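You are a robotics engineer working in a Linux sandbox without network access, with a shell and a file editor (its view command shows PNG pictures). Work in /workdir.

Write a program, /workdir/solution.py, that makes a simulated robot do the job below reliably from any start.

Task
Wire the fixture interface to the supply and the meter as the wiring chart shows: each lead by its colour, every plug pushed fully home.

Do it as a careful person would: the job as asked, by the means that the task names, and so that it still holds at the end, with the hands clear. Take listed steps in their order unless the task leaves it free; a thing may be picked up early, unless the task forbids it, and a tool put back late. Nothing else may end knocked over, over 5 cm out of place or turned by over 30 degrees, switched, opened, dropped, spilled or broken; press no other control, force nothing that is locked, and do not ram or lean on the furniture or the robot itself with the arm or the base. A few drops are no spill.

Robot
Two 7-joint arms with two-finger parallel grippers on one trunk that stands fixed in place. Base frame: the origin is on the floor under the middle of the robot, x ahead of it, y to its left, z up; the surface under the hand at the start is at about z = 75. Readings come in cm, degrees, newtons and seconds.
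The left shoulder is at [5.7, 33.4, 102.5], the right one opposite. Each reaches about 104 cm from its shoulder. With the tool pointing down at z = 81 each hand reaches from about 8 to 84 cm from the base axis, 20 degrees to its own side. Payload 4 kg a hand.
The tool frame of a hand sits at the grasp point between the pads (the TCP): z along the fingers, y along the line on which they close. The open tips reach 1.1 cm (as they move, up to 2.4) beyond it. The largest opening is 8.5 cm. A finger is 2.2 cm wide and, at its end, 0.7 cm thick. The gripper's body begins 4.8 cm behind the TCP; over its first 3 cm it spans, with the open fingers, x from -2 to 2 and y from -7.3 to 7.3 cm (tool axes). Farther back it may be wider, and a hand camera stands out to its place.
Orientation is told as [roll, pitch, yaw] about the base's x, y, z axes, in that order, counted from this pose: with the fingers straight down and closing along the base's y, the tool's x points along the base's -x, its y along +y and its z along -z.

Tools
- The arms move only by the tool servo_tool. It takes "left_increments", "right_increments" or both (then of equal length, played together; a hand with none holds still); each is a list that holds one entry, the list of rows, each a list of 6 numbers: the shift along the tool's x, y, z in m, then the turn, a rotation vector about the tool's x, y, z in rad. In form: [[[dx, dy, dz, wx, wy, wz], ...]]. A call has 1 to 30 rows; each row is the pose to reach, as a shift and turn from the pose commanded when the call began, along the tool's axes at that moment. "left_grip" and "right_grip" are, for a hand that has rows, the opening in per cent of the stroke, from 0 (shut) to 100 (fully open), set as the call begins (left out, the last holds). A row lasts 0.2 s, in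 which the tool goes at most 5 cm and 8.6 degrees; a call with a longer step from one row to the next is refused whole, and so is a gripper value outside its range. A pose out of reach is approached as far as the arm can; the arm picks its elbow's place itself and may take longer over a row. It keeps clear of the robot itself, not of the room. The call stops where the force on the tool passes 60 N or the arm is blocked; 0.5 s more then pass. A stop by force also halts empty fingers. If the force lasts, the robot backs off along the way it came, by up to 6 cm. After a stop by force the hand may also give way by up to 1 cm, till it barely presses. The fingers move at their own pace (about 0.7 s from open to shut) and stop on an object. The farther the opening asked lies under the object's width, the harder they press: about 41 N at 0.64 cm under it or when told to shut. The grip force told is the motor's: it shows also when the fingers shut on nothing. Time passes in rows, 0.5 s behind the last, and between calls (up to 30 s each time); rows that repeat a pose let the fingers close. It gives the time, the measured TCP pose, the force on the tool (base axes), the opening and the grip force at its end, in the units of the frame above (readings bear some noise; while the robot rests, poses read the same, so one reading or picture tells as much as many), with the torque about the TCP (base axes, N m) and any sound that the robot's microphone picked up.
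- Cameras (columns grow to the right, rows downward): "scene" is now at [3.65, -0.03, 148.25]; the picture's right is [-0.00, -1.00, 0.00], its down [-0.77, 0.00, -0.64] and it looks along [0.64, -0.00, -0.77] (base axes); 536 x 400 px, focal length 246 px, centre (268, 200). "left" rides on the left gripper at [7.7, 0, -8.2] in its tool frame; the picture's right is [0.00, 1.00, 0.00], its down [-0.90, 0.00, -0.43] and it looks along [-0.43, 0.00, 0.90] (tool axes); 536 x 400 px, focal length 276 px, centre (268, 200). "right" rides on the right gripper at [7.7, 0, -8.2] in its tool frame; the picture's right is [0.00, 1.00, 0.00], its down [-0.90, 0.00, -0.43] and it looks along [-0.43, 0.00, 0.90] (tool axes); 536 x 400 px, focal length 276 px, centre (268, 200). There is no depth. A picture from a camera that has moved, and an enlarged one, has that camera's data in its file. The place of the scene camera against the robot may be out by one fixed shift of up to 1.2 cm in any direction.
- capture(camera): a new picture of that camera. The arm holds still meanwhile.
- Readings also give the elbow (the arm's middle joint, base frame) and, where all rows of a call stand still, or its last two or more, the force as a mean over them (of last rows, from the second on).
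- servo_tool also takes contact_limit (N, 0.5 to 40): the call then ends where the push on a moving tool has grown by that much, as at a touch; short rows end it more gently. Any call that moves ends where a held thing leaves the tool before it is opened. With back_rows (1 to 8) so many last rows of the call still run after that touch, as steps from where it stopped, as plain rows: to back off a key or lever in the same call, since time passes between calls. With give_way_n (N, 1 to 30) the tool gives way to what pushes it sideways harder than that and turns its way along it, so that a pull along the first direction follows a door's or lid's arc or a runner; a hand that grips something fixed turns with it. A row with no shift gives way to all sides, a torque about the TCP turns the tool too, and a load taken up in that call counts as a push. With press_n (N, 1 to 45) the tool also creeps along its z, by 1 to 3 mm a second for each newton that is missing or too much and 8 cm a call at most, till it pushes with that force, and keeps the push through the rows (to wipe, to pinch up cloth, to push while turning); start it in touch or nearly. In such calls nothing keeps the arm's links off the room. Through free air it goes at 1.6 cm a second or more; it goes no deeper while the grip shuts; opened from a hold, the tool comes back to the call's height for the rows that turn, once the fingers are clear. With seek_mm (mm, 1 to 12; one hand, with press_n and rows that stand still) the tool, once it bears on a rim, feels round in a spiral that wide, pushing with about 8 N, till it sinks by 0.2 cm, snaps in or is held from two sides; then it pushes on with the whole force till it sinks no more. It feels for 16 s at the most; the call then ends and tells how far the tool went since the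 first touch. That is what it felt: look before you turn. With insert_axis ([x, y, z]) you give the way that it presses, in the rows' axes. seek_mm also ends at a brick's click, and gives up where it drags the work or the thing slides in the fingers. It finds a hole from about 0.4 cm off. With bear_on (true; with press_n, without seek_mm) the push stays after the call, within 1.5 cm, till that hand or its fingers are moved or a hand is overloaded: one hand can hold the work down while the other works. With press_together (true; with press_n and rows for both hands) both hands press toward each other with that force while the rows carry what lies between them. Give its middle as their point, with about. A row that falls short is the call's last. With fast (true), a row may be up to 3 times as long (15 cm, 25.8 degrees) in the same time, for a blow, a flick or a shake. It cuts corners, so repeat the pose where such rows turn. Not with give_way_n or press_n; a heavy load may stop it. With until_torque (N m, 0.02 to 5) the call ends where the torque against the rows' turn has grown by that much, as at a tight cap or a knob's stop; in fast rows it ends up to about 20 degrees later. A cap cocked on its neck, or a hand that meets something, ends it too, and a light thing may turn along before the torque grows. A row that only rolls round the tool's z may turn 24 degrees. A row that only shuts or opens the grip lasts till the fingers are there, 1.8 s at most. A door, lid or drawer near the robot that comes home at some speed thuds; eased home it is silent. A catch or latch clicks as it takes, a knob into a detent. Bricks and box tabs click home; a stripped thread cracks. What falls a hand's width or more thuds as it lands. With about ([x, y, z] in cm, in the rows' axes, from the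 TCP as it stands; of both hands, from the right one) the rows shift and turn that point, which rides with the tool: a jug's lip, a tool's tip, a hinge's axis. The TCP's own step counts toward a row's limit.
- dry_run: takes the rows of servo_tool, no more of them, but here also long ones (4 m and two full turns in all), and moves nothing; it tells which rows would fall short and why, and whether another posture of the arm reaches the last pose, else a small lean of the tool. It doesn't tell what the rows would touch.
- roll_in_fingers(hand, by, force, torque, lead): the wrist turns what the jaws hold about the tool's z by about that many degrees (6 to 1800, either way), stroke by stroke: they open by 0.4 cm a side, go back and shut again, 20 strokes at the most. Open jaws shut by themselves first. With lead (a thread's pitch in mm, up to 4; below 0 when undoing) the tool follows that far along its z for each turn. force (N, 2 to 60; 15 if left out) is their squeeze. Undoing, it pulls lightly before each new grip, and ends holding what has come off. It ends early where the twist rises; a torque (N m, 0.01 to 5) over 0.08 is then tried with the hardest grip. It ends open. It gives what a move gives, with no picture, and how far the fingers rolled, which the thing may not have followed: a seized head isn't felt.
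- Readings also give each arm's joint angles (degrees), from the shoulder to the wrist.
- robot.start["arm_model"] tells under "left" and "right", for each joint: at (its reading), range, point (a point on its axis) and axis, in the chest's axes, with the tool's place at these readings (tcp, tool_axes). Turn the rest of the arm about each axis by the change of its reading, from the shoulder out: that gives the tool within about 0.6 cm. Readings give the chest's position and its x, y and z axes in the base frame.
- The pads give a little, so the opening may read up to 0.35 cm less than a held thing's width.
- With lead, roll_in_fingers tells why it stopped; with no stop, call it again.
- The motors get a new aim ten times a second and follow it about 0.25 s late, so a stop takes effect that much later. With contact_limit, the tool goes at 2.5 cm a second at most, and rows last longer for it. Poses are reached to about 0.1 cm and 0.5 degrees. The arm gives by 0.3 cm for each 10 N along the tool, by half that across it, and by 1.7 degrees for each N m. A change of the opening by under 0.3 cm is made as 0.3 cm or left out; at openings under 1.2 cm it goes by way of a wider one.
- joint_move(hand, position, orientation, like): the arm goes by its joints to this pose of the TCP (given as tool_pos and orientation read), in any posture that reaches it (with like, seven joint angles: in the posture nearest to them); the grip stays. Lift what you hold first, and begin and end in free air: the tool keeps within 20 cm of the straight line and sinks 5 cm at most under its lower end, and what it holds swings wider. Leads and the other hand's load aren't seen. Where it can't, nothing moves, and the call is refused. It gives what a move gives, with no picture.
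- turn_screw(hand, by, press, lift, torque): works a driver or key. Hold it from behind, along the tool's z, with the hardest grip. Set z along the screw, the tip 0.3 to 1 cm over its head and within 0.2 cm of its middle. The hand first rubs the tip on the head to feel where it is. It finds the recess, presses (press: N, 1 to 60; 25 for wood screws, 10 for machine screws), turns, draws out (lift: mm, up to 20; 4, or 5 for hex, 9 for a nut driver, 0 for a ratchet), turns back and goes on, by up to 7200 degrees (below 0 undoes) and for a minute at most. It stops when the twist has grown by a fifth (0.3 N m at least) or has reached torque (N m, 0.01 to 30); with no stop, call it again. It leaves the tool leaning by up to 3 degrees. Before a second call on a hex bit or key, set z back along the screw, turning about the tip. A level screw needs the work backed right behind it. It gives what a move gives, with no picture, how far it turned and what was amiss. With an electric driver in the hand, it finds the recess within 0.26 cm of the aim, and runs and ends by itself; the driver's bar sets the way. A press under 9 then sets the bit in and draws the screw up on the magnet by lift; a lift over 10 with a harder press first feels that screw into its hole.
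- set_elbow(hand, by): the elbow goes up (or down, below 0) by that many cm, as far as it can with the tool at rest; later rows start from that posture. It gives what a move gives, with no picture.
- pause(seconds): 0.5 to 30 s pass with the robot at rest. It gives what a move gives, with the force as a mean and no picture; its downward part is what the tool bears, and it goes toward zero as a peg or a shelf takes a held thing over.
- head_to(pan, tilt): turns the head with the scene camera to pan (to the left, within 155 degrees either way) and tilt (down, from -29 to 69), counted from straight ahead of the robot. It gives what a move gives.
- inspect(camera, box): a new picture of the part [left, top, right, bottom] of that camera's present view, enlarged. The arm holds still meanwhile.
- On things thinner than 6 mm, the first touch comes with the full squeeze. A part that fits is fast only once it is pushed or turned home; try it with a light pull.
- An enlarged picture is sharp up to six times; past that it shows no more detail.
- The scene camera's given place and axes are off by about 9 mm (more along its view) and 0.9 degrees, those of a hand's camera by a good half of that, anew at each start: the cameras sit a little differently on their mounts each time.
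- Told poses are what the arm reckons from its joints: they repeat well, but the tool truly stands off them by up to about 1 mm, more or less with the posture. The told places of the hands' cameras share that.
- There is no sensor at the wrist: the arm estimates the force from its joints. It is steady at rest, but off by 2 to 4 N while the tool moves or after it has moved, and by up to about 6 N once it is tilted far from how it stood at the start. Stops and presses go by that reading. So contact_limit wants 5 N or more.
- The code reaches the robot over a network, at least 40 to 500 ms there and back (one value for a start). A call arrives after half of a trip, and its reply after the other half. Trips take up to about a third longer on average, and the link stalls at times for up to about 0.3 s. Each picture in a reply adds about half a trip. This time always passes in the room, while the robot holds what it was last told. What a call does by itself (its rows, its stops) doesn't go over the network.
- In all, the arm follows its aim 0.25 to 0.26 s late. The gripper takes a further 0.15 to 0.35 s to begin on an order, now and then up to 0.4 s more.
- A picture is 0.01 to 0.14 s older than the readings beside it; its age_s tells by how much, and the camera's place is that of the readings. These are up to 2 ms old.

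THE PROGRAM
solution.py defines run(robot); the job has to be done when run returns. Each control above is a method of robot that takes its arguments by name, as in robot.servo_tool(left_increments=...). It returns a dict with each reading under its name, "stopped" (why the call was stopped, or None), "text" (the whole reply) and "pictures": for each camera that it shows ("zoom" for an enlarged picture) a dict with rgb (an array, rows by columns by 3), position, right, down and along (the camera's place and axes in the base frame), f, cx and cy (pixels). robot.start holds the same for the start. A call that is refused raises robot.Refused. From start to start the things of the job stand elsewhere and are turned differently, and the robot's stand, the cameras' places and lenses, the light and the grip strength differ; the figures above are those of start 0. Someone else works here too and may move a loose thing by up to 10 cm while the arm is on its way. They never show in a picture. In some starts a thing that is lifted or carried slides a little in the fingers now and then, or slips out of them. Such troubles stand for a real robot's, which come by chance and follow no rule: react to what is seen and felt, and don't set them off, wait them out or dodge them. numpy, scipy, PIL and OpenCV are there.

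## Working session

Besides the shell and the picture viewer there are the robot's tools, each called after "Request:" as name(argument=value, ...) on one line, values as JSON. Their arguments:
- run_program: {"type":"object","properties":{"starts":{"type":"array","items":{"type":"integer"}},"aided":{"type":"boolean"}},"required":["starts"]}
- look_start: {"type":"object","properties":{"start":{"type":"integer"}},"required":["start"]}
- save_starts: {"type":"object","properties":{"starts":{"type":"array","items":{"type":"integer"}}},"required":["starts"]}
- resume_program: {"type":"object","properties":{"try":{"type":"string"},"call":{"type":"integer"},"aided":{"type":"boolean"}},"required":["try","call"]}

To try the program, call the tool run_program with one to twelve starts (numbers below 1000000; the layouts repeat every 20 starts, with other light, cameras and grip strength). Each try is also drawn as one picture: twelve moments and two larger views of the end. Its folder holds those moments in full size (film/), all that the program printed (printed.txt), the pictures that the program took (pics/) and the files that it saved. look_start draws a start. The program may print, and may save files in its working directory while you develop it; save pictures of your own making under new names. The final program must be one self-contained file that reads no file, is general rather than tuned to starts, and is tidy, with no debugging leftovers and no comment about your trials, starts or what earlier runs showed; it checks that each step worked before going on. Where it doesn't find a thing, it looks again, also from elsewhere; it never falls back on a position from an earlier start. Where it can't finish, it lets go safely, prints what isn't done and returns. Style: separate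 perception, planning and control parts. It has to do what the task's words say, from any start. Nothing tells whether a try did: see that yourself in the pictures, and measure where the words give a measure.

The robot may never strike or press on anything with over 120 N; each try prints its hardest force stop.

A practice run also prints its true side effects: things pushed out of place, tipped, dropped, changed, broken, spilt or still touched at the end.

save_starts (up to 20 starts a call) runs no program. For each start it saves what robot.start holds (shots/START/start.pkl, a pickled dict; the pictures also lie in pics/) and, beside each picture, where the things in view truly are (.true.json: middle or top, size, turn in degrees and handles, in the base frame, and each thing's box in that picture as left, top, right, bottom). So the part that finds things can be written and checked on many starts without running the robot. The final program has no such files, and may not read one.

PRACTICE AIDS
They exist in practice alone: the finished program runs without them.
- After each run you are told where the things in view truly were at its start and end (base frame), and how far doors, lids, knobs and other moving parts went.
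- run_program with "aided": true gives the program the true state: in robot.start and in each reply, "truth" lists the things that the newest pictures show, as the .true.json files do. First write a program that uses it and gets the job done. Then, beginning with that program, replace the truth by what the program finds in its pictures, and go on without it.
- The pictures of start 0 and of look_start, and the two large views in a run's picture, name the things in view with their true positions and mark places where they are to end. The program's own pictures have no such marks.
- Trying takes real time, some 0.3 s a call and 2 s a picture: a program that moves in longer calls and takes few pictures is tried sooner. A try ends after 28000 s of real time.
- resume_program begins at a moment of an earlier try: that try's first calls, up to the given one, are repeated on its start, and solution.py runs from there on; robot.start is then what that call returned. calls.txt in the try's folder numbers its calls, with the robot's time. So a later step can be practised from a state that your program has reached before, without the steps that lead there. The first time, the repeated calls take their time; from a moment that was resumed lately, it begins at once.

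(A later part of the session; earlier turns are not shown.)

View /workdir/tmp/a.png

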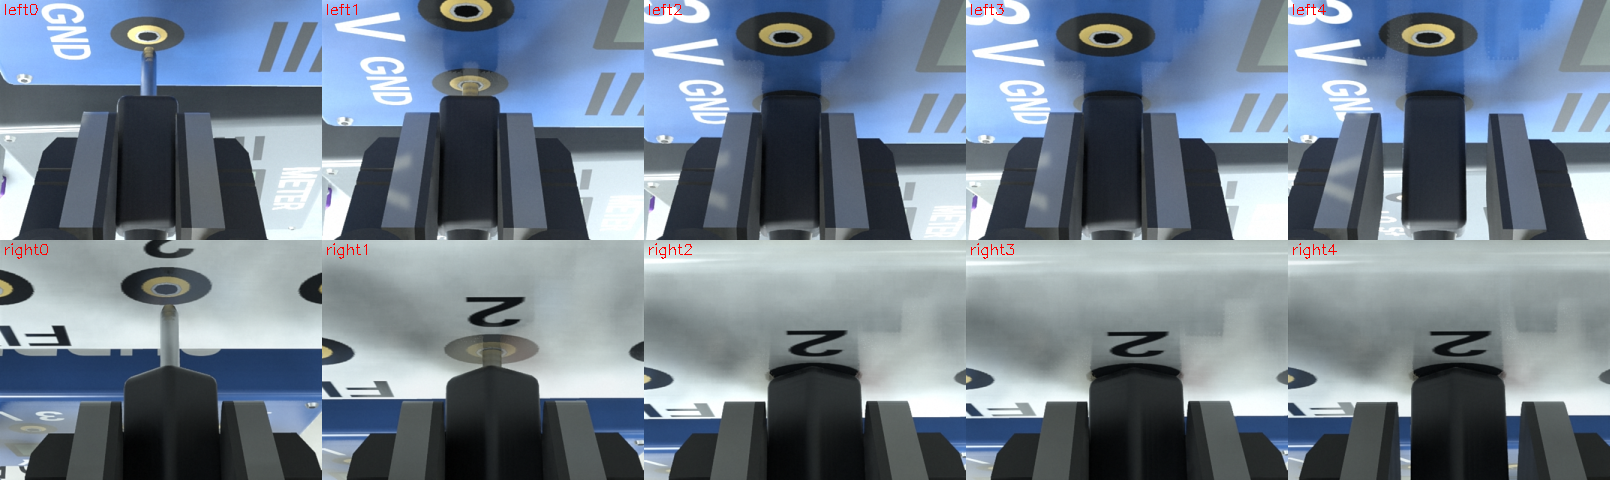

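```bash
cd /workdir; ls; ls parts dev tmp runs; cat parts/p00_head.py parts/p10_geometry.py
```

```text
dev
parts
pics
runs
shots
solution.py
start0
tmp
dev:
base.py
e1.py
e2.py
e3.py
e4.py
e5.py
kin.py
last.sh
m.py
vis0.py

parts:
p00_head.py
p10_geometry.py
p20_sockets.py

runs:
002_start0
003_start0
004_start0
005_start0
005_start11
005_start7
006_start0
007_start0
008_start0

tmp:
a.png
c.py
g.py
k.py
mont.py
p.py
scenes0.png
scenes1.png
"""Wires the fixture interface to the supply and the meter as the wiring chart shows."""

from dataclasses import dataclass, field
from itertools import permutations, product

import cv2
import numpy as np
from scipy import ndimage
from scipy.optimize import least_squares, linear_sum_assignment, minimize
from scipy.spatial.transform import Rotation
from scipy.special import erf

UP = np.array([0.0, 0.0, 1.0])

# Sockets and boxes (all lengths in cm)
SOCKET_COUNTS = {"interface": 10, "supply": 4, "meter": 4}
SOCKET_PITCH = 3.4
HOLE_RADIUS, BRASS_RADIUS, COLLAR_RADIUS = 0.21, 0.47, 0.83
BOX_HEIGHT = 4.0
BENCH_GUESS = 75.0


# ============================================================================
# Geometry
# ============================================================================

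def unit(v):
    v = np.asarray(v, float)
    return v / np.linalg.norm(v, axis=-1, keepdims=True)


def level(azimuth):
    """The level unit vector with this azimuth (degrees from the base's x)."""
    a = np.radians(azimuth)
    return np.array([np.cos(a), np.sin(a), 0.0])


def azimuth_of(v):
    return float(np.degrees(np.arctan2(v[1], v[0])))


def wrap(degrees):
    return (degrees + 180.0) % 360.0 - 180.0


def turned(axis, degrees):
    return Rotation.from_rotvec(unit(axis) * np.radians(degrees)).as_matrix()


def angle_between(a, b):
    return float(np.degrees(np.arccos(np.clip(unit(a) @ unit(b), -1.0, 1.0))))


def axes_from(z, x):
    """Axes (as columns) with this z, and their x as near to the given one as may be."""
    z = unit(z)
    x = unit(np.asarray(x, float) - z * (z @ x))
    return np.column_stack([x, np.cross(z, x), z])


def leaning(azimuth, lean):
    """Tool axes with the camera toward `azimuth`, the hand leaning `lean` degrees that way."""
    side, t = level(azimuth), np.radians(lean)
    return axes_from(-side * np.sin(t) - UP * np.cos(t), side * np.cos(t) - UP * np.sin(t))


@dataclass
class Pose:
    at: np.ndarray
    axes: np.ndarray

    def shifted(self, shift):
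        return Pose(self.at + shift, self.axes)

    def to_base(self, points):
        return self.at + np.asarray(points, float) @ self.axes.T

    def to_tool(self, points):
        return (np.asarray(points, float) - self.at) @ self.axes

    def toward(self, other, share):
        turn = Rotation.from_matrix(self.axes.T @ other.axes).as_rotvec()
        return Pose(self.at + (other.at - self.at) * share,
                    self.axes @ Rotation.from_rotvec(turn * share).as_matrix())

    def gap(self, other):
        """Distance (cm) and angle (degrees) to another pose."""
        return (float(np.linalg.norm(other.at - self.at)),
                float(np.degrees(Rotation.from_matrix(self.axes.T @ other.axes).magnitude())))


def plane_grid(centre, half, step, first=(1, 0, 0), second=(0, 1, 0)):
    """Points of a rectangle, `step` apart, as an array of rows and columns."""
    a, b = (np.arange(-round(h / step), round(h / step) + 1) * step for h in half)
    return (np.asarray(centre, float) + a[:, None, None] * np.asarray(first, float)
            + b[None, :, None] * np.asarray(second, float))


class View:
    """A picture and its pinhole camera, put right by `mount` (a shift and a turn in its own axes)."""

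    def __init__(self, picture, mount=np.zeros(6)):
        self.picture = picture
        self.rgb = np.asarray(picture["rgb"], np.float32)
        told = Rotation.from_matrix(np.column_stack([picture[k] for k in ("right", "down", "along")]))
        self.told = Pose(np.asarray(picture["position"], float), told.as_matrix())
        self.f = float(picture["f"])
        self.centre = np.array([picture["cx"], picture["cy"]], float) - 0.5
        self.size = np.array(self.rgb.shape[1::-1])
        self.remount(mount)

    def remount(self, mount):
        self.at = self.told.to_base(mount[:3])
        self.axes = self.told.axes @ Rotation.from_rotvec(mount[3:]).as_matrix()
        return self

    def project(self, points):
        d = (np.asarray(points, float) - self.at) @ self.axes
        return self.centre + self.f * d[..., :2] / np.maximum(d[..., 2:], 1e-3)

    def ray(self, pixels):
        flat = (np.asarray(pixels, float) - self.centre) / self.f
        return unit(np.concatenate([flat, np.ones(flat.shape[:-1] + (1,))], -1) @ self.axes.T)

    def on_plane(self, pixels, point, normal=UP):
        d = self.ray(pixels)
        return self.at + d * ((np.asarray(point) - self.at) @ normal / (d @ normal))[..., None]

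    def shows(self, points):
        pixels = self.project(points)
        return np.all((pixels >= 0) & (pixels <= self.size - 1), axis=-1)

    def sample(self, points, image=None):
        """The picture's values at a grid of points; zero where it doesn't show them."""
        pixels = np.clip(self.project(points), -1e4, 1e4).astype(np.float32)
        return cv2.remap(self.rgb if image is None else image, pixels[..., 0], pixels[..., 1],
                         cv2.INTER_LINEAR, borderMode=cv2.BORDER_CONSTANT)

    def pixel_size(self, point):
        return float(np.linalg.norm(np.asarray(point) - self.at)) / self.f
```

```bash
cd /workdir; cat parts/p20_sockets.py; cat tmp/c.py
```

```text
# ============================================================================
# Perception: sockets, and the cameras' mounts
# ============================================================================

def peak_offset(three):
    """Where the parabola through three values peaks, counted from the middle one."""
    bend = three[0] - 2 * three[1] + three[2]
    return float(np.clip(0.5 * (three[0] - three[2]) / bend, -1, 1)) if bend < 0 else 0.0


def find_rings(view, centre, half, step=0.06):
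    """Sockets (brass rings in dark collars) on the level of `centre`: rows of x, y, z, match."""
    grid = plane_grid(centre, half, step)
    image = view.sample(grid)
    blur = max(0.04, 0.9 * view.pixel_size(centre)) * np.sqrt(2)
    n = int(np.ceil(COLLAR_RADIUS / step))
    radius = np.hypot(*np.mgrid[-n:n + 1, -n:n + 1]) * step
    inside = (radius <= COLLAR_RADIUS - 0.1 - 0.7 * blur).astype(np.float32)
    ring = erf((radius - HOLE_RADIUS) / blur) - erf((radius - BRASS_RADIUS) / blur)
    ring = (ring - (ring * inside).sum() / inside.sum()) * inside
    ring = (ring / np.linalg.norm(ring) / np.sqrt(inside.sum())).astype(np.float32)
    inside /= inside.sum()
    warm = image[..., :2].mean(-1)
    spread = cv2.filter2D(warm ** 2, -1, inside) - cv2.filter2D(warm, -1, inside) ** 2
    match = cv2.filter2D(warm, -1, ring) / np.sqrt(np.maximum(spread, 0) + 16)
    brass = cv2.filter2D(warm - image[..., 2], -1, ring)
    peaks = (match == ndimage.maximum_filter(match, int(1.2 / step))) & (match > 0.5) & (brass > 2)
    found = []
    for i, j in np.argwhere(peaks[1:-1, 1:-1]) + 1:
        fine = [peak_offset(match[i - 1:i + 2, j]), peak_offset(match[i, j - 1:j + 2]), 0]
        found.append(np.r_[grid[i, j] + np.array(fine) * step, match[i, j]])
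    return np.array(found).reshape(-1, 4)


@dataclass
class Row:
    """A row of sockets, counted from the robot's left; `heading` points to the box's back."""
    middle: np.ndarray
    heading: float
    count: int

    @property
    def back(self):
        return level(self.heading)

    @property
    def left(self):
        return level(self.heading + 90)

    def sockets(self):
        return self.middle - np.outer(np.arange(self.count) - (self.count - 1) / 2, self.left) * SOCKET_PITCH


def find_row(rings, count, needed):
    """The best row of `count` evenly spaced rings that runs across the bench, or None."""
    best, best_score = None, 0.0
    slots = np.arange(count)
    for a, b in permutations(rings, 2):
        span = b[:3] - a[:3]
        apart = int(round(np.linalg.norm(span) / SOCKET_PITCH))
        if not 1 <= apart < count or span[1] > -abs(span[0]) \
                or abs(np.linalg.norm(span) / apart / SOCKET_PITCH - 1) > 0.08:
            continue
        for first in range(count - apart):
            points = a[:3] + np.outer(slots - first, span / apart)
            gaps = np.linalg.norm(points[:, None] - rings[None, :, :3], axis=2)
            near = gaps.min(1) < 0.35
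            score = (rings[gaps.argmin(1), 3] - gaps.min(1))[near].sum()
            if near.sum() >= needed and score > best_score:
                best, best_score = Row(points.mean(0), azimuth_of(span) + 90, count), score
    return best


def find_rows(view, centre, half):
    """The socket rows of the interface, the supply and the meter in one picture, or None."""
    rings = find_rings(view, centre, half, 0.08)
    interface = find_row(rings, SOCKET_COUNTS["interface"], SOCKET_COUNTS["interface"] - 1)
    if interface is None:
        return None
    offset = rings[:, :3] - interface.middle
    behind = (offset @ interface.back > 6) & (offset @ interface.back < 20) & (np.abs(offset @ interface.left) < 22)
    rows = {"interface": interface}
    for box, sign in (("supply", 1), ("meter", -1)):
        rows[box] = find_row(rings[behind & (sign * offset @ interface.left > 0)], SOCKET_COUNTS[box],
                             SOCKET_COUNTS[box])
    return rows if all(rows.values()) else None


def match_sockets(view, rows, slack):
    """Indices of the sockets (all rows in a line) that the view shows, and their pixels."""
    sockets = np.vstack([row.sockets() for row in rows.values()])
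    low, high = sockets.min(0), sockets.max(0)
    rings = find_rings(view, (low + high) / 2, (high - low)[:2] / 2 + slack + 1)
    best, best_score = (np.zeros(0, int), np.zeros((0, 2))), 0.0
    offsets = rings[:, None, :2] - sockets[None, :, :2]
    for shift in offsets[np.linalg.norm(offsets, axis=2) < slack]:
        gaps = np.linalg.norm(offsets - shift, axis=2)
        near = gaps.min(1) < 0.7
        score = rings[near, 3].sum() - 0.3 * np.linalg.norm(shift)
        if score > best_score:
            best, best_score = (gaps.argmin(1)[near], view.project(rings[near, :3])), score
    return best


def adjust(rows, mounts, sightings):
    """Socket rows and camera mounts that explain the sightings (camera, view, indices, pixels) best."""
    cameras = list(mounts)
    spread = np.tile([0.6, 0.6, 0.6, 0.012, 0.012, 0.012], len(cameras))

    def unpack(x):
        new_rows = {box: Row(np.r_[x[3 * k:3 * k + 2], x[9]], x[3 * k + 2], row.count)
                    for k, (box, row) in enumerate(rows.items())}
        return new_rows, dict(zip(cameras, x[10:].reshape(-1, 6)))

    def misses(x):
        new_rows, new_mounts = unpack(x)
        sockets = np.vstack([row.sockets() for row in new_rows.values()])
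        return np.concatenate([(view.remount(new_mounts[camera]).project(sockets[indices]) - pixels).ravel()
                               * view.pixel_size(sockets[0]) for camera, view, indices, pixels in sightings])

    first = np.concatenate([[*row.middle[:2], row.heading] for row in rows.values()]
                           + [[rows["interface"].middle[2]]] + list(mounts.values()))
    fit = least_squares(lambda x: np.r_[misses(x) / 0.06, x[10:] / spread], first, loss="soft_l1",
                        x_scale=np.r_[np.ones(10), spread])
    return (*unpack(fit.x), float(np.median(np.abs(misses(fit.x)))))


import sys,pickle,time
for f in ('p00_head','p10_geometry','p20_sockets'): exec(open(f'parts/{f}.py').read())
np.set_printoptions(suppress=True,precision=2,linewidth=200)
for d in sys.argv[1:]:
  def L(n): return pickle.load(open(f'{d}/{n}.pkl','rb'))['pic']
  v=View(L('s1')); c=v.on_plane([268,200],[0,0,79.8]); t=time.time()
  rows0=find_rows(v,c,(20,28))
  for n in ('right0','right3','left0'):
    r=find_rings(View(L(n)),c,(14,24)); print(n,np.sort(r[:,3])[::-1][:24])
  for SOCKET_PITCH,ks in ((3.4,range(8)),(3.4,(0,1,3,4)),(3.4,(0,3,5,6))):
    S=[('scene',v,*match_sockets(v.remount(np.zeros(6)),rows0,1))]; m={c:np.zeros(6) for c in ('scene','left','right')}; rows=rows0
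    for h in ('left','right'):
        for k in ks:
            w=View(L(f'{h}{k}'),m[h]); S.append((h,w,*match_sockets(w,rows,3.0 if k==0 else 1.6)))
            rows,m,err=adjust(rows,m,S)
    print(SOCKET_PITCH,[len(s[2]) for s in S],'err %.4f'%err,[(r.middle,round(float(r.heading),2)) for r in rows.values()])
    print('   ',[(c,x[:3],np.degrees(x[3:])) for c,x in m.items()])
```

```bash
cd /workdir; cat dev/base.py dev/kin.py dev/e3.py dev/e4.py dev/e5.py dev/m.py dev/last.sh
```

```text
import numpy as np, cv2, pickle, time
from scipy.spatial.transform import Rotation as Rot
import builtins
def print(*a):
    with open('log.txt','a') as f: builtins.print(*a,file=f)
R0=np.diag([-1.,1.,-1.])
UP=np.array([0,0,1.])
def unit(v):
    v=np.asarray(v,float); return v/np.linalg.norm(v)
def frame(z,x):
    z=unit(z); x=unit(np.asarray(x,float)-z*np.dot(x,z)); return np.column_stack([x,np.cross(z,x),z])
class Bot:
    def __init__(s,robot):
        s.r=robot; s.last=dict(robot.start); s.n=0; s.log=[]
    def upd(s,rep,tag=''):
        s.last.update(rep); s.last['stopped']=rep.get('stopped'); return rep
    def pose(s,h):
        return np.array(s.last[h+'_tool_pos'],float), Rot.from_euler('xyz',s.last[h+'_orientation'],degrees=True).as_matrix()@R0
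    def rows(s,h,way,step=4.0,turn=8.0):
        p0,Q0=s.pose(h); p,Q=p0,Q0; out=[]
        for p1,Q1 in way:
            p1=p if p1 is None else np.asarray(p1,float); Q1=Q if Q1 is None else Q1
            w=Rot.from_matrix(Q.T@Q1).as_rotvec()
            n=max(1,int(np.ceil(max(np.linalg.norm(p1-p)/step,np.degrees(np.linalg.norm(w))/turn))))
            for i in range(1,n+1):
                out.append((p+(p1-p)*i/n,Q@Rot.from_rotvec(w*i/n).as_matrix()))
            p,Q=p1,Q1
        return out
    def rel(s,base,poses):
        p0,Q0=base
        return [[float(v) for v in np.r_[Q0.T@(p-p0)/100,Rot.from_matrix(Q0.T@Q).as_rotvec()]] for p,Q in poses]
    def go(s,h,way,grip=None,step=4.0,turn=8.0,hold=0,**kw):
        poses=s.rows(h,way,step,turn); poses+= [poses[-1]]*hold
        base=s.pose(h)
        while poses:
            part,poses=poses[:30],poses[30:]
            a={h+'_increments':[s.rel(base,part)]}
            if grip is not None: a[h+'_grip']=grip
            t=time.time()
            rep=s.upd(s.r.servo_tool(**a,**kw)); base=part[-1]
            print('GO',h,len(part),'t',rep['time'],rep[h+'_tool_pos'],rep[h+'_orientation'],'F',rep[h+'_force'],'w',rep[h+'_width'],rep[h+'_gripper_force'],'J',[int(j) for j in rep[h+'_joint angles']])
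            if rep['stopped']: print('STOP',rep['stopped'][:60]); break
            if not kw and np.linalg.norm(s.pose(h)[0]-base[0])>1: print(rep['text']); raise RuntimeError('short')
        return rep
    def save(s,name,pic):
        pickle.dump(dict(pic=pic,read={k:v for k,v in s.last.items() if k not in('pictures','arm_model')}),open(name+'.pkl','wb'))
        cv2.imwrite(name+'.png',pic['rgb'][...,::-1])
    def cap(s,c,name=None):
        t=time.time(); rep=s.upd(s.r.capture(camera=c)); pic=rep['pictures'][c]
        print('CAP',c,name,'t',rep.get('time'),'real %.1f'%(time.time()-t))
        if name: s.save(name,pic)
        return pic
    def zoom(s,c,box,name=None):
        t=time.time(); rep=s.upd(s.r.inspect(camera=c,box=[int(v) for v in box])); pic=rep['pictures']['zoom']
        print('ZOOM',c,name,box,pic['rgb'].shape,pic['f'],pic['cx'],pic['cy'],'t',rep.get('time'),'real %.1f'%(time.time()-t))
        if name: s.save(name,pic)
        return pic
def proj(pic,P):
    d=np.asarray(P,float)-pic['position']; z=d@pic['along']
    return np.stack([pic['cx']+pic['f']*(d@pic['right'])/z,pic['cy']+pic['f']*(d@pic['down'])/z],-1)
def lean(az,t):
    """hand leans toward azimuth az by t degrees, camera on the under side"""
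    a=np.radians(az); t=np.radians(t); h=np.array([np.cos(a),np.sin(a),0])
    return frame(-h*np.sin(t)-UP*np.cos(t),h)
def plugs(b,col):
    rep=b.upd(b.r.capture(camera='scene'))
    return [t for t in rep['truth'] if t['name']==col+' patch plug']

def both(b,ways,grip=None,step=4.0,turn=8.0):
    P={h:b.rows(h,w,step,turn) for h,w in ways.items()}; n=max(map(len,P.values()))
    P={h:[p[min(len(p)-1,int(np.ceil((i+1)*len(p)/n))-1)] for i in range(n)] for h,p in P.items()}; base={h:b.pose(h) for h in P}
    for i in range(0,n,30):
        a={h+'_increments':[b.rel(base[h],P[h][i:i+30])] for h in P}
        if grip is not None: a.update({h+'_grip':grip for h in P})
        rep=b.upd(b.r.servo_tool(**a)); base={h:P[h][i:i+30][-1] for h in P}
        print('BOTH',[(rep[h+'_tool_pos'],rep[h+'_orientation'],[int(j) for j in rep[h+'_joint angles']]) for h in P],rep['stopped'])
def watch(b,col,n):
    for i in range(n):
        P=plugs(b,col); print('  ',[(p['centre'],p.get('yaw'),p.get('tilt')) for p in P])
    return P
def lv(az): return np.array([np.cos(np.radians(az)),np.sin(np.radians(az)),0])
def row(c,hd,n): return np.array([*c,79.8])-np.outer(np.arange(n)-(n-1)/2,lv(hd+90))*3.4
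IF=row((59.49,4.04),-0.3,10); SU=row((71.52,12.97),-0.3,4); ME=row((70.75,-6.65),5.1,4)
def extra(b):
    for l in b.last['text'].split('\n')[17:]:
        if not l.startswith(('chest','head','right_elbow')) and 'joints allow' not in l: print('   TXT',l)
def step(b,h,d,n=1,hold=0,**kw):
    Q=b.pose(h)[1]; v=Q.T@np.asarray(d,float)/100
    rows=[[float(x) for x in np.r_[v*(i+1)/n,0,0,0]] for i in range(n)]; rows+=[rows[-1]]*hold
    rep=b.upd(b.r.servo_tool(**{h+'_increments':[rows]},**kw))
    print('STEP',h,np.round(d,2),{k:v for k,v in kw.items() if k!='insert_axis'},rep['time'],rep[h+'_tool_pos'],rep[h+'_orientation'],'F',rep[h+'_force'],'T',rep[h+'_torque'],'w',rep[h+'_width']); extra(b)
def down(b,h): return [float(x) for x in b.pose(h)[1].T@-UP]
class Kin:
    def __init__(s,start,h):
        m=start['arm_model'][h]; c=np.array(start['chest position']); A=np.array(start['chest axes']).T
        s.at=np.array(m['at']); s.rng=np.array(m['range']); s.pt=np.array(m['point'])@A.T+c; s.ax=np.array(m['axis'])@A.T
        s.ax/=np.linalg.norm(s.ax,axis=1)[:,None]
        s.tcp=A@np.array(m['tcp'])+c; s.Q=Rot.from_matrix(A@np.array(m['tool_axes']).T).as_matrix()
    def fk(s,q):
        Rs=Rot.from_rotvec(s.ax*np.radians(q-s.at)[:,None]).as_matrix()
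        R=np.eye(3); t=np.zeros(3); P=[];A=[]
        for i in range(7):
            P.append(R@s.pt[i]+t); A.append(R@s.ax[i])
            t=t+R@(s.pt[i]-Rs[i]@s.pt[i]); R=R@Rs[i]
        return R@s.tcp+t,R@s.Q,np.array(P),np.array(A)
    def ik(s,p,Q,q0,it=80):
        q=np.array(q0,float)
        for _ in range(it):
            p1,Q1,P,A=s.fk(q)
            e=np.r_[(p-p1)/30,Rot.from_matrix(Q@Q1.T).as_rotvec()]
            if np.linalg.norm(e)<1e-3: break
            J=np.vstack([np.cross(A,p1-P).T/30,A.T])
            d=J.T@np.linalg.solve(J@J.T+1e-3*np.eye(6),e)
            q=np.clip(q+np.degrees(d)*min(1,0.3/np.abs(d).max()),s.rng[:,0],s.rng[:,1])
        return q,np.linalg.norm(e)
def both(b,ways,grip=None,step=4.0,turn=8.0):
    P={h:b.rows(h,w,step,turn) for h,w in ways.items()}; n=max(map(len,P.values()))
    P={h:p+[p[-1]]*(n-len(p)) for h,p in P.items()}; base={h:b.pose(h) for h in P}
    for i in range(0,n,30):
        a={h+'_increments':[b.rel(base[h],P[h][i:i+30])] for h in P}
        if grip is not None: a.update({h+'_grip':grip for h in P})
        rep=b.upd(b.r.servo_tool(**a)); base={h:P[h][i:i+30][-1] for h in P}
        print('BOTH',[(rep[h+'_tool_pos'],rep[h+'_orientation'],rep[h+'_joint angles']) for h in P],rep['stopped'])
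def onplane(p,uv,z):
    d=p['along']+p['right']*(uv[0]-p['cx'])/p['f']+p['down']*(uv[1]-p['cy'])/p['f']; return p['position']+d*(z-p['position'][2])/d[2]
def run(robot):
    b=Bot(robot)
    both(b,{'left':[([42,40,112],lean(200,0))],'right':[([42,-40,112],lean(160,0))]})
    b.upd(robot.head_to(pan=0,tilt=50))
    pic=b.cap('scene','s0')
    im=pic['rgb'].astype(float); blue=((im[...,2]-im[...,0]>50)&(im[...,2]-im[...,1]>25)&(im[...,0]<70)).astype(np.uint8)
    blue[:,345:]=0; blue=cv2.morphologyEx(blue,cv2.MORPH_CLOSE,np.ones((5,5)))
    n,l,st,ce=cv2.connectedComponentsWithStats(blue); k=1+np.argmax(st[1:,4]); sup=onplane(pic,ce[k],78.5); print(sup)
    c=sup+[-6,-9,0.5]
    u=proj(pic,c); b.zoom('scene',[u[0]-80,u[1]-60,u[0]+80,u[1]+60],'s1')
    u=proj(pic,c+[20,0,12]); b.zoom('scene',[u[0]-70,u[1]-52,u[0]+70,u[1]+52],'s2')
    for s,nm in ((1,'s3'),(-1,'s4')):
        u=proj(pic,c+[-2,s*34,-4]); b.zoom('scene',[u[0]-70,u[1]-52,u[0]+70,u[1]+52],nm)
    for h,s in (('left',1),('right',-1)):
        def A(az): return 180+s*(az-180)
        k=0
        for az,t,off,dist in [(190,-5,(-2,0,0),28),(190,30,(-2,6,0),26),(240,0,(-2,6,0),28),(275,-30,(-2,4,0),28),(330,-30,(-2,6,0),28),(390,-15,(-2,6,0),28),(450,10,(0,6,0),28),(450,35,(0,6,0),25)]:
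            Q=lean(A(az),t); al=Q@np.array([-0.43,0,0.9]); cam=c+np.array(off)*[1,s,1]-al*dist
            p=cam-Q@np.array([7.7,0,-8.2]); p[2]=max(p[2],91)
            try: b.go(h,[(p,Q)])
            except RuntimeError: pass
            b.cap(h,f'{h}{k}'); k+=1
        for j,dx in enumerate((-12,8)):
            Q=lean(A(450),-25); p=c+[dx,s*36,20]
            try: b.go(h,[(p,Q)])
            except RuntimeError: pass
            b.cap(h,f'{h}t{j}')
        b.go(h,[([42,s*42,112],lean(A(450),0))])
def fetch(b,col,k):
    P=watch(b,col,1)
    c=np.array(P[k]['centre']); c[2]=75.65; az=P[k]['yaw']+90; a=lv(az); th=52
    Q=lean(az,-th)
    g=c-a*(0.17+1.65)+UP*1.83
    b.go('left',[(g+[0,0,8],Q)],grip=33)
    b.go('left',[(g+[0,0,1],Q)]); b.go('left',[(g,Q)],step=0.5)
    b.go('left',[(None,None)],grip=0,hold=3)
    assert b.last['left_width']>1
    b.cap('left',col+'_a2')
    b.go('left',[(g+[0,3,14],Q),([54,30,112],lean(270,0)),(None,lean(0,0)),(None,lean(90,0))],step=3)
    b.upd(b.r.pause(seconds=4))
    P=watch(b,col,2); b.cap('scene',col+'_a3')
    low=np.array(min((p['centre'] for p in P),key=lambda c:c[2])); assert low[2]>83
    Qr=lean(200,40); h=lv(20)
    g=low+UP*(0.17+1.65)-h*1.4
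    b.go('right',[(g-h*8,Qr)],grip=45)
    b.cap('right',col+'_a4')
    b.go('right',[(g,Qr)],step=2)
    b.cap('right',col+'_a6'); watch(b,col,1)
    b.go('right',[(None,None)],grip=0,hold=3)
    assert b.last['right_width']>1
    b.zoom('right',[218,230,318,330],col+'_a7'); watch(b,col,1)
def hover(b,col,s1,s2):
    Ql=lean(90,38); Qr=lean(180,40)
    tl=-lv(270)*1.83+UP*4.4; tr=-lv(0)*1.4+UP*4.4
    both(b,{'left':[(s1+tl+[-3,3,14],Ql)],'right':[(s2+tr+[-3,3,8],Qr)]},step=2,turn=4)
    both(b,{'left':[(s1+tl+UP*3,Ql)],'right':[(s2+tr+UP*3,Qr)]},step=2,turn=4)
    b.cap('scene',col+'_h0'); b.zoom('scene',[170,110,290,220],col+'_h0z'); b.cap('left',col+'_h1'); b.cap('right',col+'_h2'); watch(b,col,1)
    b.zoom('left',[200,200,336,340],col+'_h1z');b.zoom('right',[200,200,336,340],col+'_h2z')
def run(robot):
    b=Bot(robot)
    b.go('right',[([38,-15,105],lean(170,40))])
    fetch(b,'black',0)
    hover(b,'black',SU[3],IF[1])
def run(robot):
    b=Bot(robot)
    step(b,'left',[0,-0.13,-2.7],4); step(b,'right',[-0.05,0.04,-2.6],4); watch(b,'black',1)
    for h in ('left','right'):
        b.zoom(h,[200,180,336,280],h+'0')
        step(b,h,[0,0,0],5,press_n=12,seek_mm=4,insert_axis=down(b,h)); watch(b,'black',1)
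        b.zoom(h,[200,180,336,280],h+'1')
        step(b,h,[0,0,0],10,press_n=20,insert_axis=down(b,h)); watch(b,'black',1)
        b.zoom(h,[200,180,336,280],h+'2')
        step(b,h,[0,0,0],10,press_n=28,insert_axis=down(b,h)); watch(b,'black',1)
        b.zoom(h,[200,180,336,280],h+'3')
        step(b,h,[0,0,0],5,**{h+'_grip':25}); watch(b,'black',1)
        b.zoom(h,[200,180,336,280],h+'4')
import sys, cv2, numpy as np
# usage: m.py out cols scale files...
out=sys.argv[1]; cols=int(sys.argv[2]); sc=float(sys.argv[3]); ims=[]
for f in sys.argv[4:]:
    im=cv2.imread(f)
    if im is None: print('missing',f); continue
    k=sc*min(536/im.shape[1],400/im.shape[0]) if (im.shape[1]>536 or im.shape[0]>400) else sc
    im=cv2.resize(im,None,fx=k,fy=k,interpolation=cv2.INTER_AREA if k<1 else cv2.INTER_CUBIC)
    cv2.putText(im,f.split('/')[-1][:-4],(3,14),0,0.5,(0,0,255),1); ims.append(im)
H=max(i.shape[0] for i in ims); W=max(i.shape[1] for i in ims)
rows=(len(ims)+cols-1)//cols; M=np.zeros((rows*H,cols*W,3),np.uint8)
for k,im in enumerate(ims): M[k//cols*H:k//cols*H+im.shape[0],k%cols*W:k%cols*W+im.shape[1]]=im
cv2.imwrite(out,M)
cd /workdir; cd $(ls -d runs/* | sort | tail -1)
```

View /workdir/start0/pics/000_scene.png

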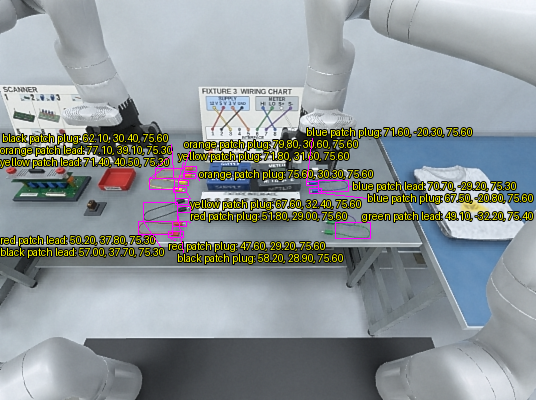

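```bash
cd /workdir; ls runs/005_start0 runs/006_start0 runs/008_start0; python dev/m.py tmp/a.png 3 1.0 runs/005_start0/s0.png runs/005_start0/s1.png runs/005_start0/s2.png runs/005_start0/s3.png runs/005_start0/s4.png runs/005_start0/leftt0.png runs/005_start0/leftt1.png runs/005_start0/rightt0.png runs/005_start0/rightt1.png
```

```text
runs/005_start0:
calls.txt
film
film.png
left0.pkl
left0.png
left1.pkl
left1.png
left2.pkl
left2.png
left3.pkl
left3.png
left4.pkl
left4.png
left5.pkl
left5.png
left6.pkl
left6.png
left7.pkl
left7.png
leftt0.pkl
leftt0.png
leftt1.pkl
leftt1.png
pics
printed.txt
right0.pkl
right0.png
right1.pkl
right1.png
right2.pkl
right2.png
right3.pkl
right3.png
right4.pkl
right4.png
right5.pkl
right5.png
right6.pkl
right6.png
right7.pkl
right7.png
rightt0.pkl
rightt0.png
rightt1.pkl
rightt1.png
s0.pkl
s0.png
s1.pkl
s1.png
s2.pkl
s2.png
s3.pkl
s3.png
s4.pkl
s4.png
solution.py

runs/006_start0:
black_a2.pkl
black_a2.png
black_a3.pkl
black_a3.png
black_a4.pkl
black_a4.png
black_a6.pkl
black_a6.png
black_a7.pkl
black_a7.png
black_h0.pkl
black_h0.png
black_h0z.pkl
black_h0z.png
black_h1.pkl
black_h1.png
black_h1z.pkl
black_h1z.png
black_h2.pkl
black_h2.png
black_h2z.pkl
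black_h2z.png
calls.txt
film
film.png
log.txt
pics
printed.txt
solution.py

runs/008_start0:
calls.txt
film
film.png
left0.pkl
left0.png
left1.pkl
left1.png
left2.pkl
left2.png
left3.pkl
left3.png
left4.pkl
left4.png
log.txt
pics
printed.txt
right0.pkl
right0.png
right1.pkl
right1.png
right2.pkl
right2.png
right3.pkl
right3.png
right4.pkl
right4.png
solution.py
```

View /workdir/tmp/a.png

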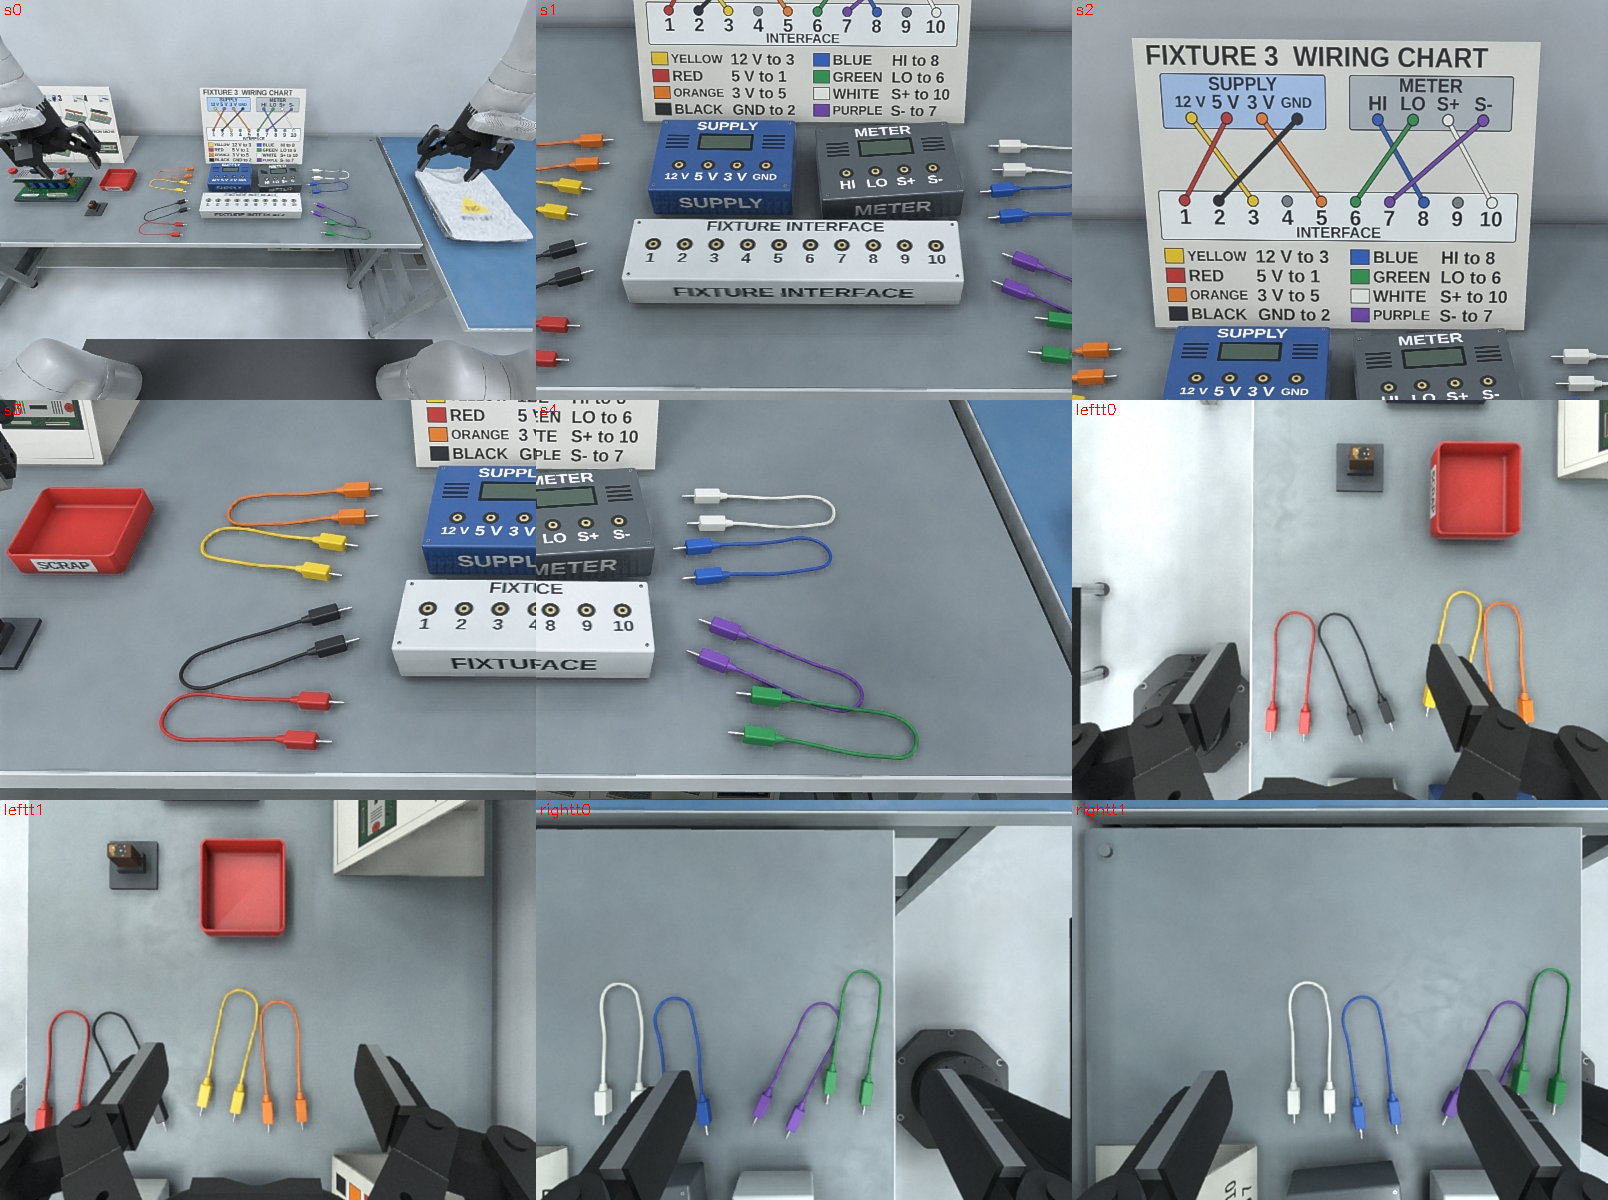

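```bash
cd /workdir; python dev/m.py tmp/a.png 3 1.0 runs/006_start0/black_a2.png runs/006_start0/black_a3.png runs/006_start0/black_a4.png runs/006_start0/black_a6.png runs/006_start0/black_a7.png runs/006_start0/black_h0.png runs/006_start0/black_h1.png runs/006_start0/black_h1z.png runs/006_start0/black_h2z.png; cat runs/008_start0/log.txt | cut -c1-250
```

```text
STEP left [ 0.   -0.13 -2.7 ] {} 42.8 [71.53, 9.6, 84.48] [0.0, -38.0, -90.1] F [-0.8, -0.5, 1.1] T [0.15, -0.17, 0.19] w 1.27
STEP right [-0.05  0.04 -2.6 ] {} 44.3 [58.15, 15.98, 84.58] [-0.2, -39.9, 0.1] F [0.1, -2.2, 0.1] T [0.34, 0.04, 0.31] w 1.85
   [([71.5, 7.8, 82.6], 0.0, 0), ([59.6, 16.0, 82.7], 138.0, 1)]
ZOOM left left0 [200, 180, 336, 280] (400, 536, 3) 1086.9 268.0 81.8 t None real 0.5
STEP left [0 0 0] {'press_n': 12, 'seek_mm': 4} 48.4 [71.52, 9.72, 83.3] [-0.2, -38.8, -90.5] F [-0.4, -0.9, 0.9] T [0.12, -0.16, 0.07] w 1.27
   TXT right_joint angles: [42.0, 57.5, -29.6, 73.3, 78.0, 57.0, 76.1]
   TXT the left tool went since the first touch: [0.01, 0.07, -0.55]
   TXT stopped in row 5 (left hand): it sank and bears again, or is held from two sides; the commanded pose is now the measured one
   [([71.5, 7.9, 81.4], -1.0, 1), ([59.6, 16.0, 82.6], 138.0, 0)]
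ZOOM left left1 [200, 180, 336, 280] (400, 536, 3) 1086.9 268.0 81.8 t None real 0.5
STEP left [0 0 0] {'press_n': 20} 51.7 [71.52, 9.74, 82.78] [0.0, -39.4, -90.9] F [-7.8, 3.2, 20.7] T [0.06, 0.12, -0.03] w 1.27
   TXT right_joint angles: [42.0, 57.5, -29.6, 73.3, 78.0, 57.0, 76.1]
   TXT heard: snap
   [([71.5, 7.9, 80.9], -1.0, 1), ([59.5, 16.0, 82.7], 138.0, 0)]
ZOOM left left2 [200, 180, 336, 280] (400, 536, 3) 1086.9 268.0 81.8 t None real 0.4
STEP left [0 0 0] {'press_n': 28} 55.0 [71.54, 9.74, 82.76] [0.1, -39.7, -91.1] F [-10.5, 4.6, 27.0] T [-0.02, 0.17, -0.06] w 1.33
   TXT right_joint angles: [42.0, 57.5, -29.6, 73.3, 78.0, 57.0, 76.1]
   [([71.5, 7.9, 80.9], -1.0, 1), ([59.5, 16.0, 82.7], 138.0, 0)]
ZOOM left left3 [200, 180, 336, 280] (400, 536, 3) 1086.9 268.0 81.8 t None real 0.5
STEP left [0 0 0] {'left_grip': 25} 58.5 [71.53, 9.74, 82.77] [0.1, -39.6, -91.1] F [-0.9, -0.3, 0.6] T [0.11, -0.15, 0.17] w 2.16
   TXT right_joint angles: [42.0, 57.5, -29.6, 73.3, 78.0, 57.0, 76.1]
   [([71.5, 7.9, 80.9], -1.0, 1), ([59.6, 16.0, 82.6], 138.0, 0)]
ZOOM left left4 [200, 180, 336, 280] (400, 536, 3) 1086.9 268.0 81.8 t None real 0.4
ZOOM right right0 [200, 180, 336, 280] (400, 536, 3) 1086.9 268.0 81.8 t None real 0.3
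STEP right [0 0 0] {'press_n': 12, 'seek_mm': 4} 63.9 [58.05, 15.91, 83.32] [0.0, -40.5, -0.4] F [1.4, -3.2, -1.0] T [0.38, 0.12, 0.39] w 1.85
   TXT right_joint angles: [42.8, 58.4, -28.2, 74.2, 79.3, 56.1, 73.3]
   TXT the right tool went since the first touch: [-0.1, -0.04, -0.8]
   TXT stopped in row 5 (right hand): it sank and bears again, or is held from two sides; the commanded pose is now the measured one
   [([71.5, 7.9, 80.9], -1.0, 1), ([59.5, 15.9, 81.4], 138.0, 0)]
ZOOM right right1 [200, 180, 336, 280] (400, 536, 3) 1086.9 268.0 81.8 t None real 0.4
STEP right [0 0 0] {'press_n': 20} 67.2 [58.06, 15.93, 82.77] [0.1, -41.4, -0.7] F [-6.6, -8.4, 20.8] T [0.04, 0.24, 0.22] w 1.85
   TXT right_joint angles: [43.5, 58.9, -27.2, 74.5, 80.4, 55.7, 71.4]
   TXT heard: snap
   [([71.5, 7.9, 80.9], -1.0, 1), ([59.5, 15.9, 80.9], 138.0, 0)]
ZOOM right right2 [200, 180, 336, 280] (400, 536, 3) 1086.9 268.0 81.8 t None real 0.4
STEP right [0 0 0] {'press_n': 28} 70.5 [58.09, 15.94, 82.74] [0.1, -41.9, -0.9] F [-8.8, -10.5, 27.8] T [-0.02, 0.11, 0.2] w 1.85
   TXT right_joint angles: [43.9, 58.9, -26.8, 74.7, 80.9, 55.7, 70.7]
   [([71.5, 7.9, 80.9], -1.0, 1), ([59.5, 15.9, 80.9], 138.0, 1)]
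ZOOM right right3 [200, 180, 336, 280] (400, 536, 3) 1086.9 268.0 81.8 t None real 0.4
STEP right [0 0 0] {'right_grip': 25} 74.2 [58.09, 15.93, 82.75] [0.2, -41.9, -0.9] F [0.4, -1.0, 1.8] T [0.13, 0.3, 0.25] w 2.08
   TXT right_joint angles: [44.0, 58.8, -26.6, 74.9, 80.8, 55.6, 70.5]
   [([71.5, 7.9, 80.9], -1.0, 1), ([59.5, 15.9, 80.9], 138.0, 1)]
ZOOM right right4 [200, 180, 336, 280] (400, 536, 3) 1086.9 268.0 81.8 t None real 0.3
```

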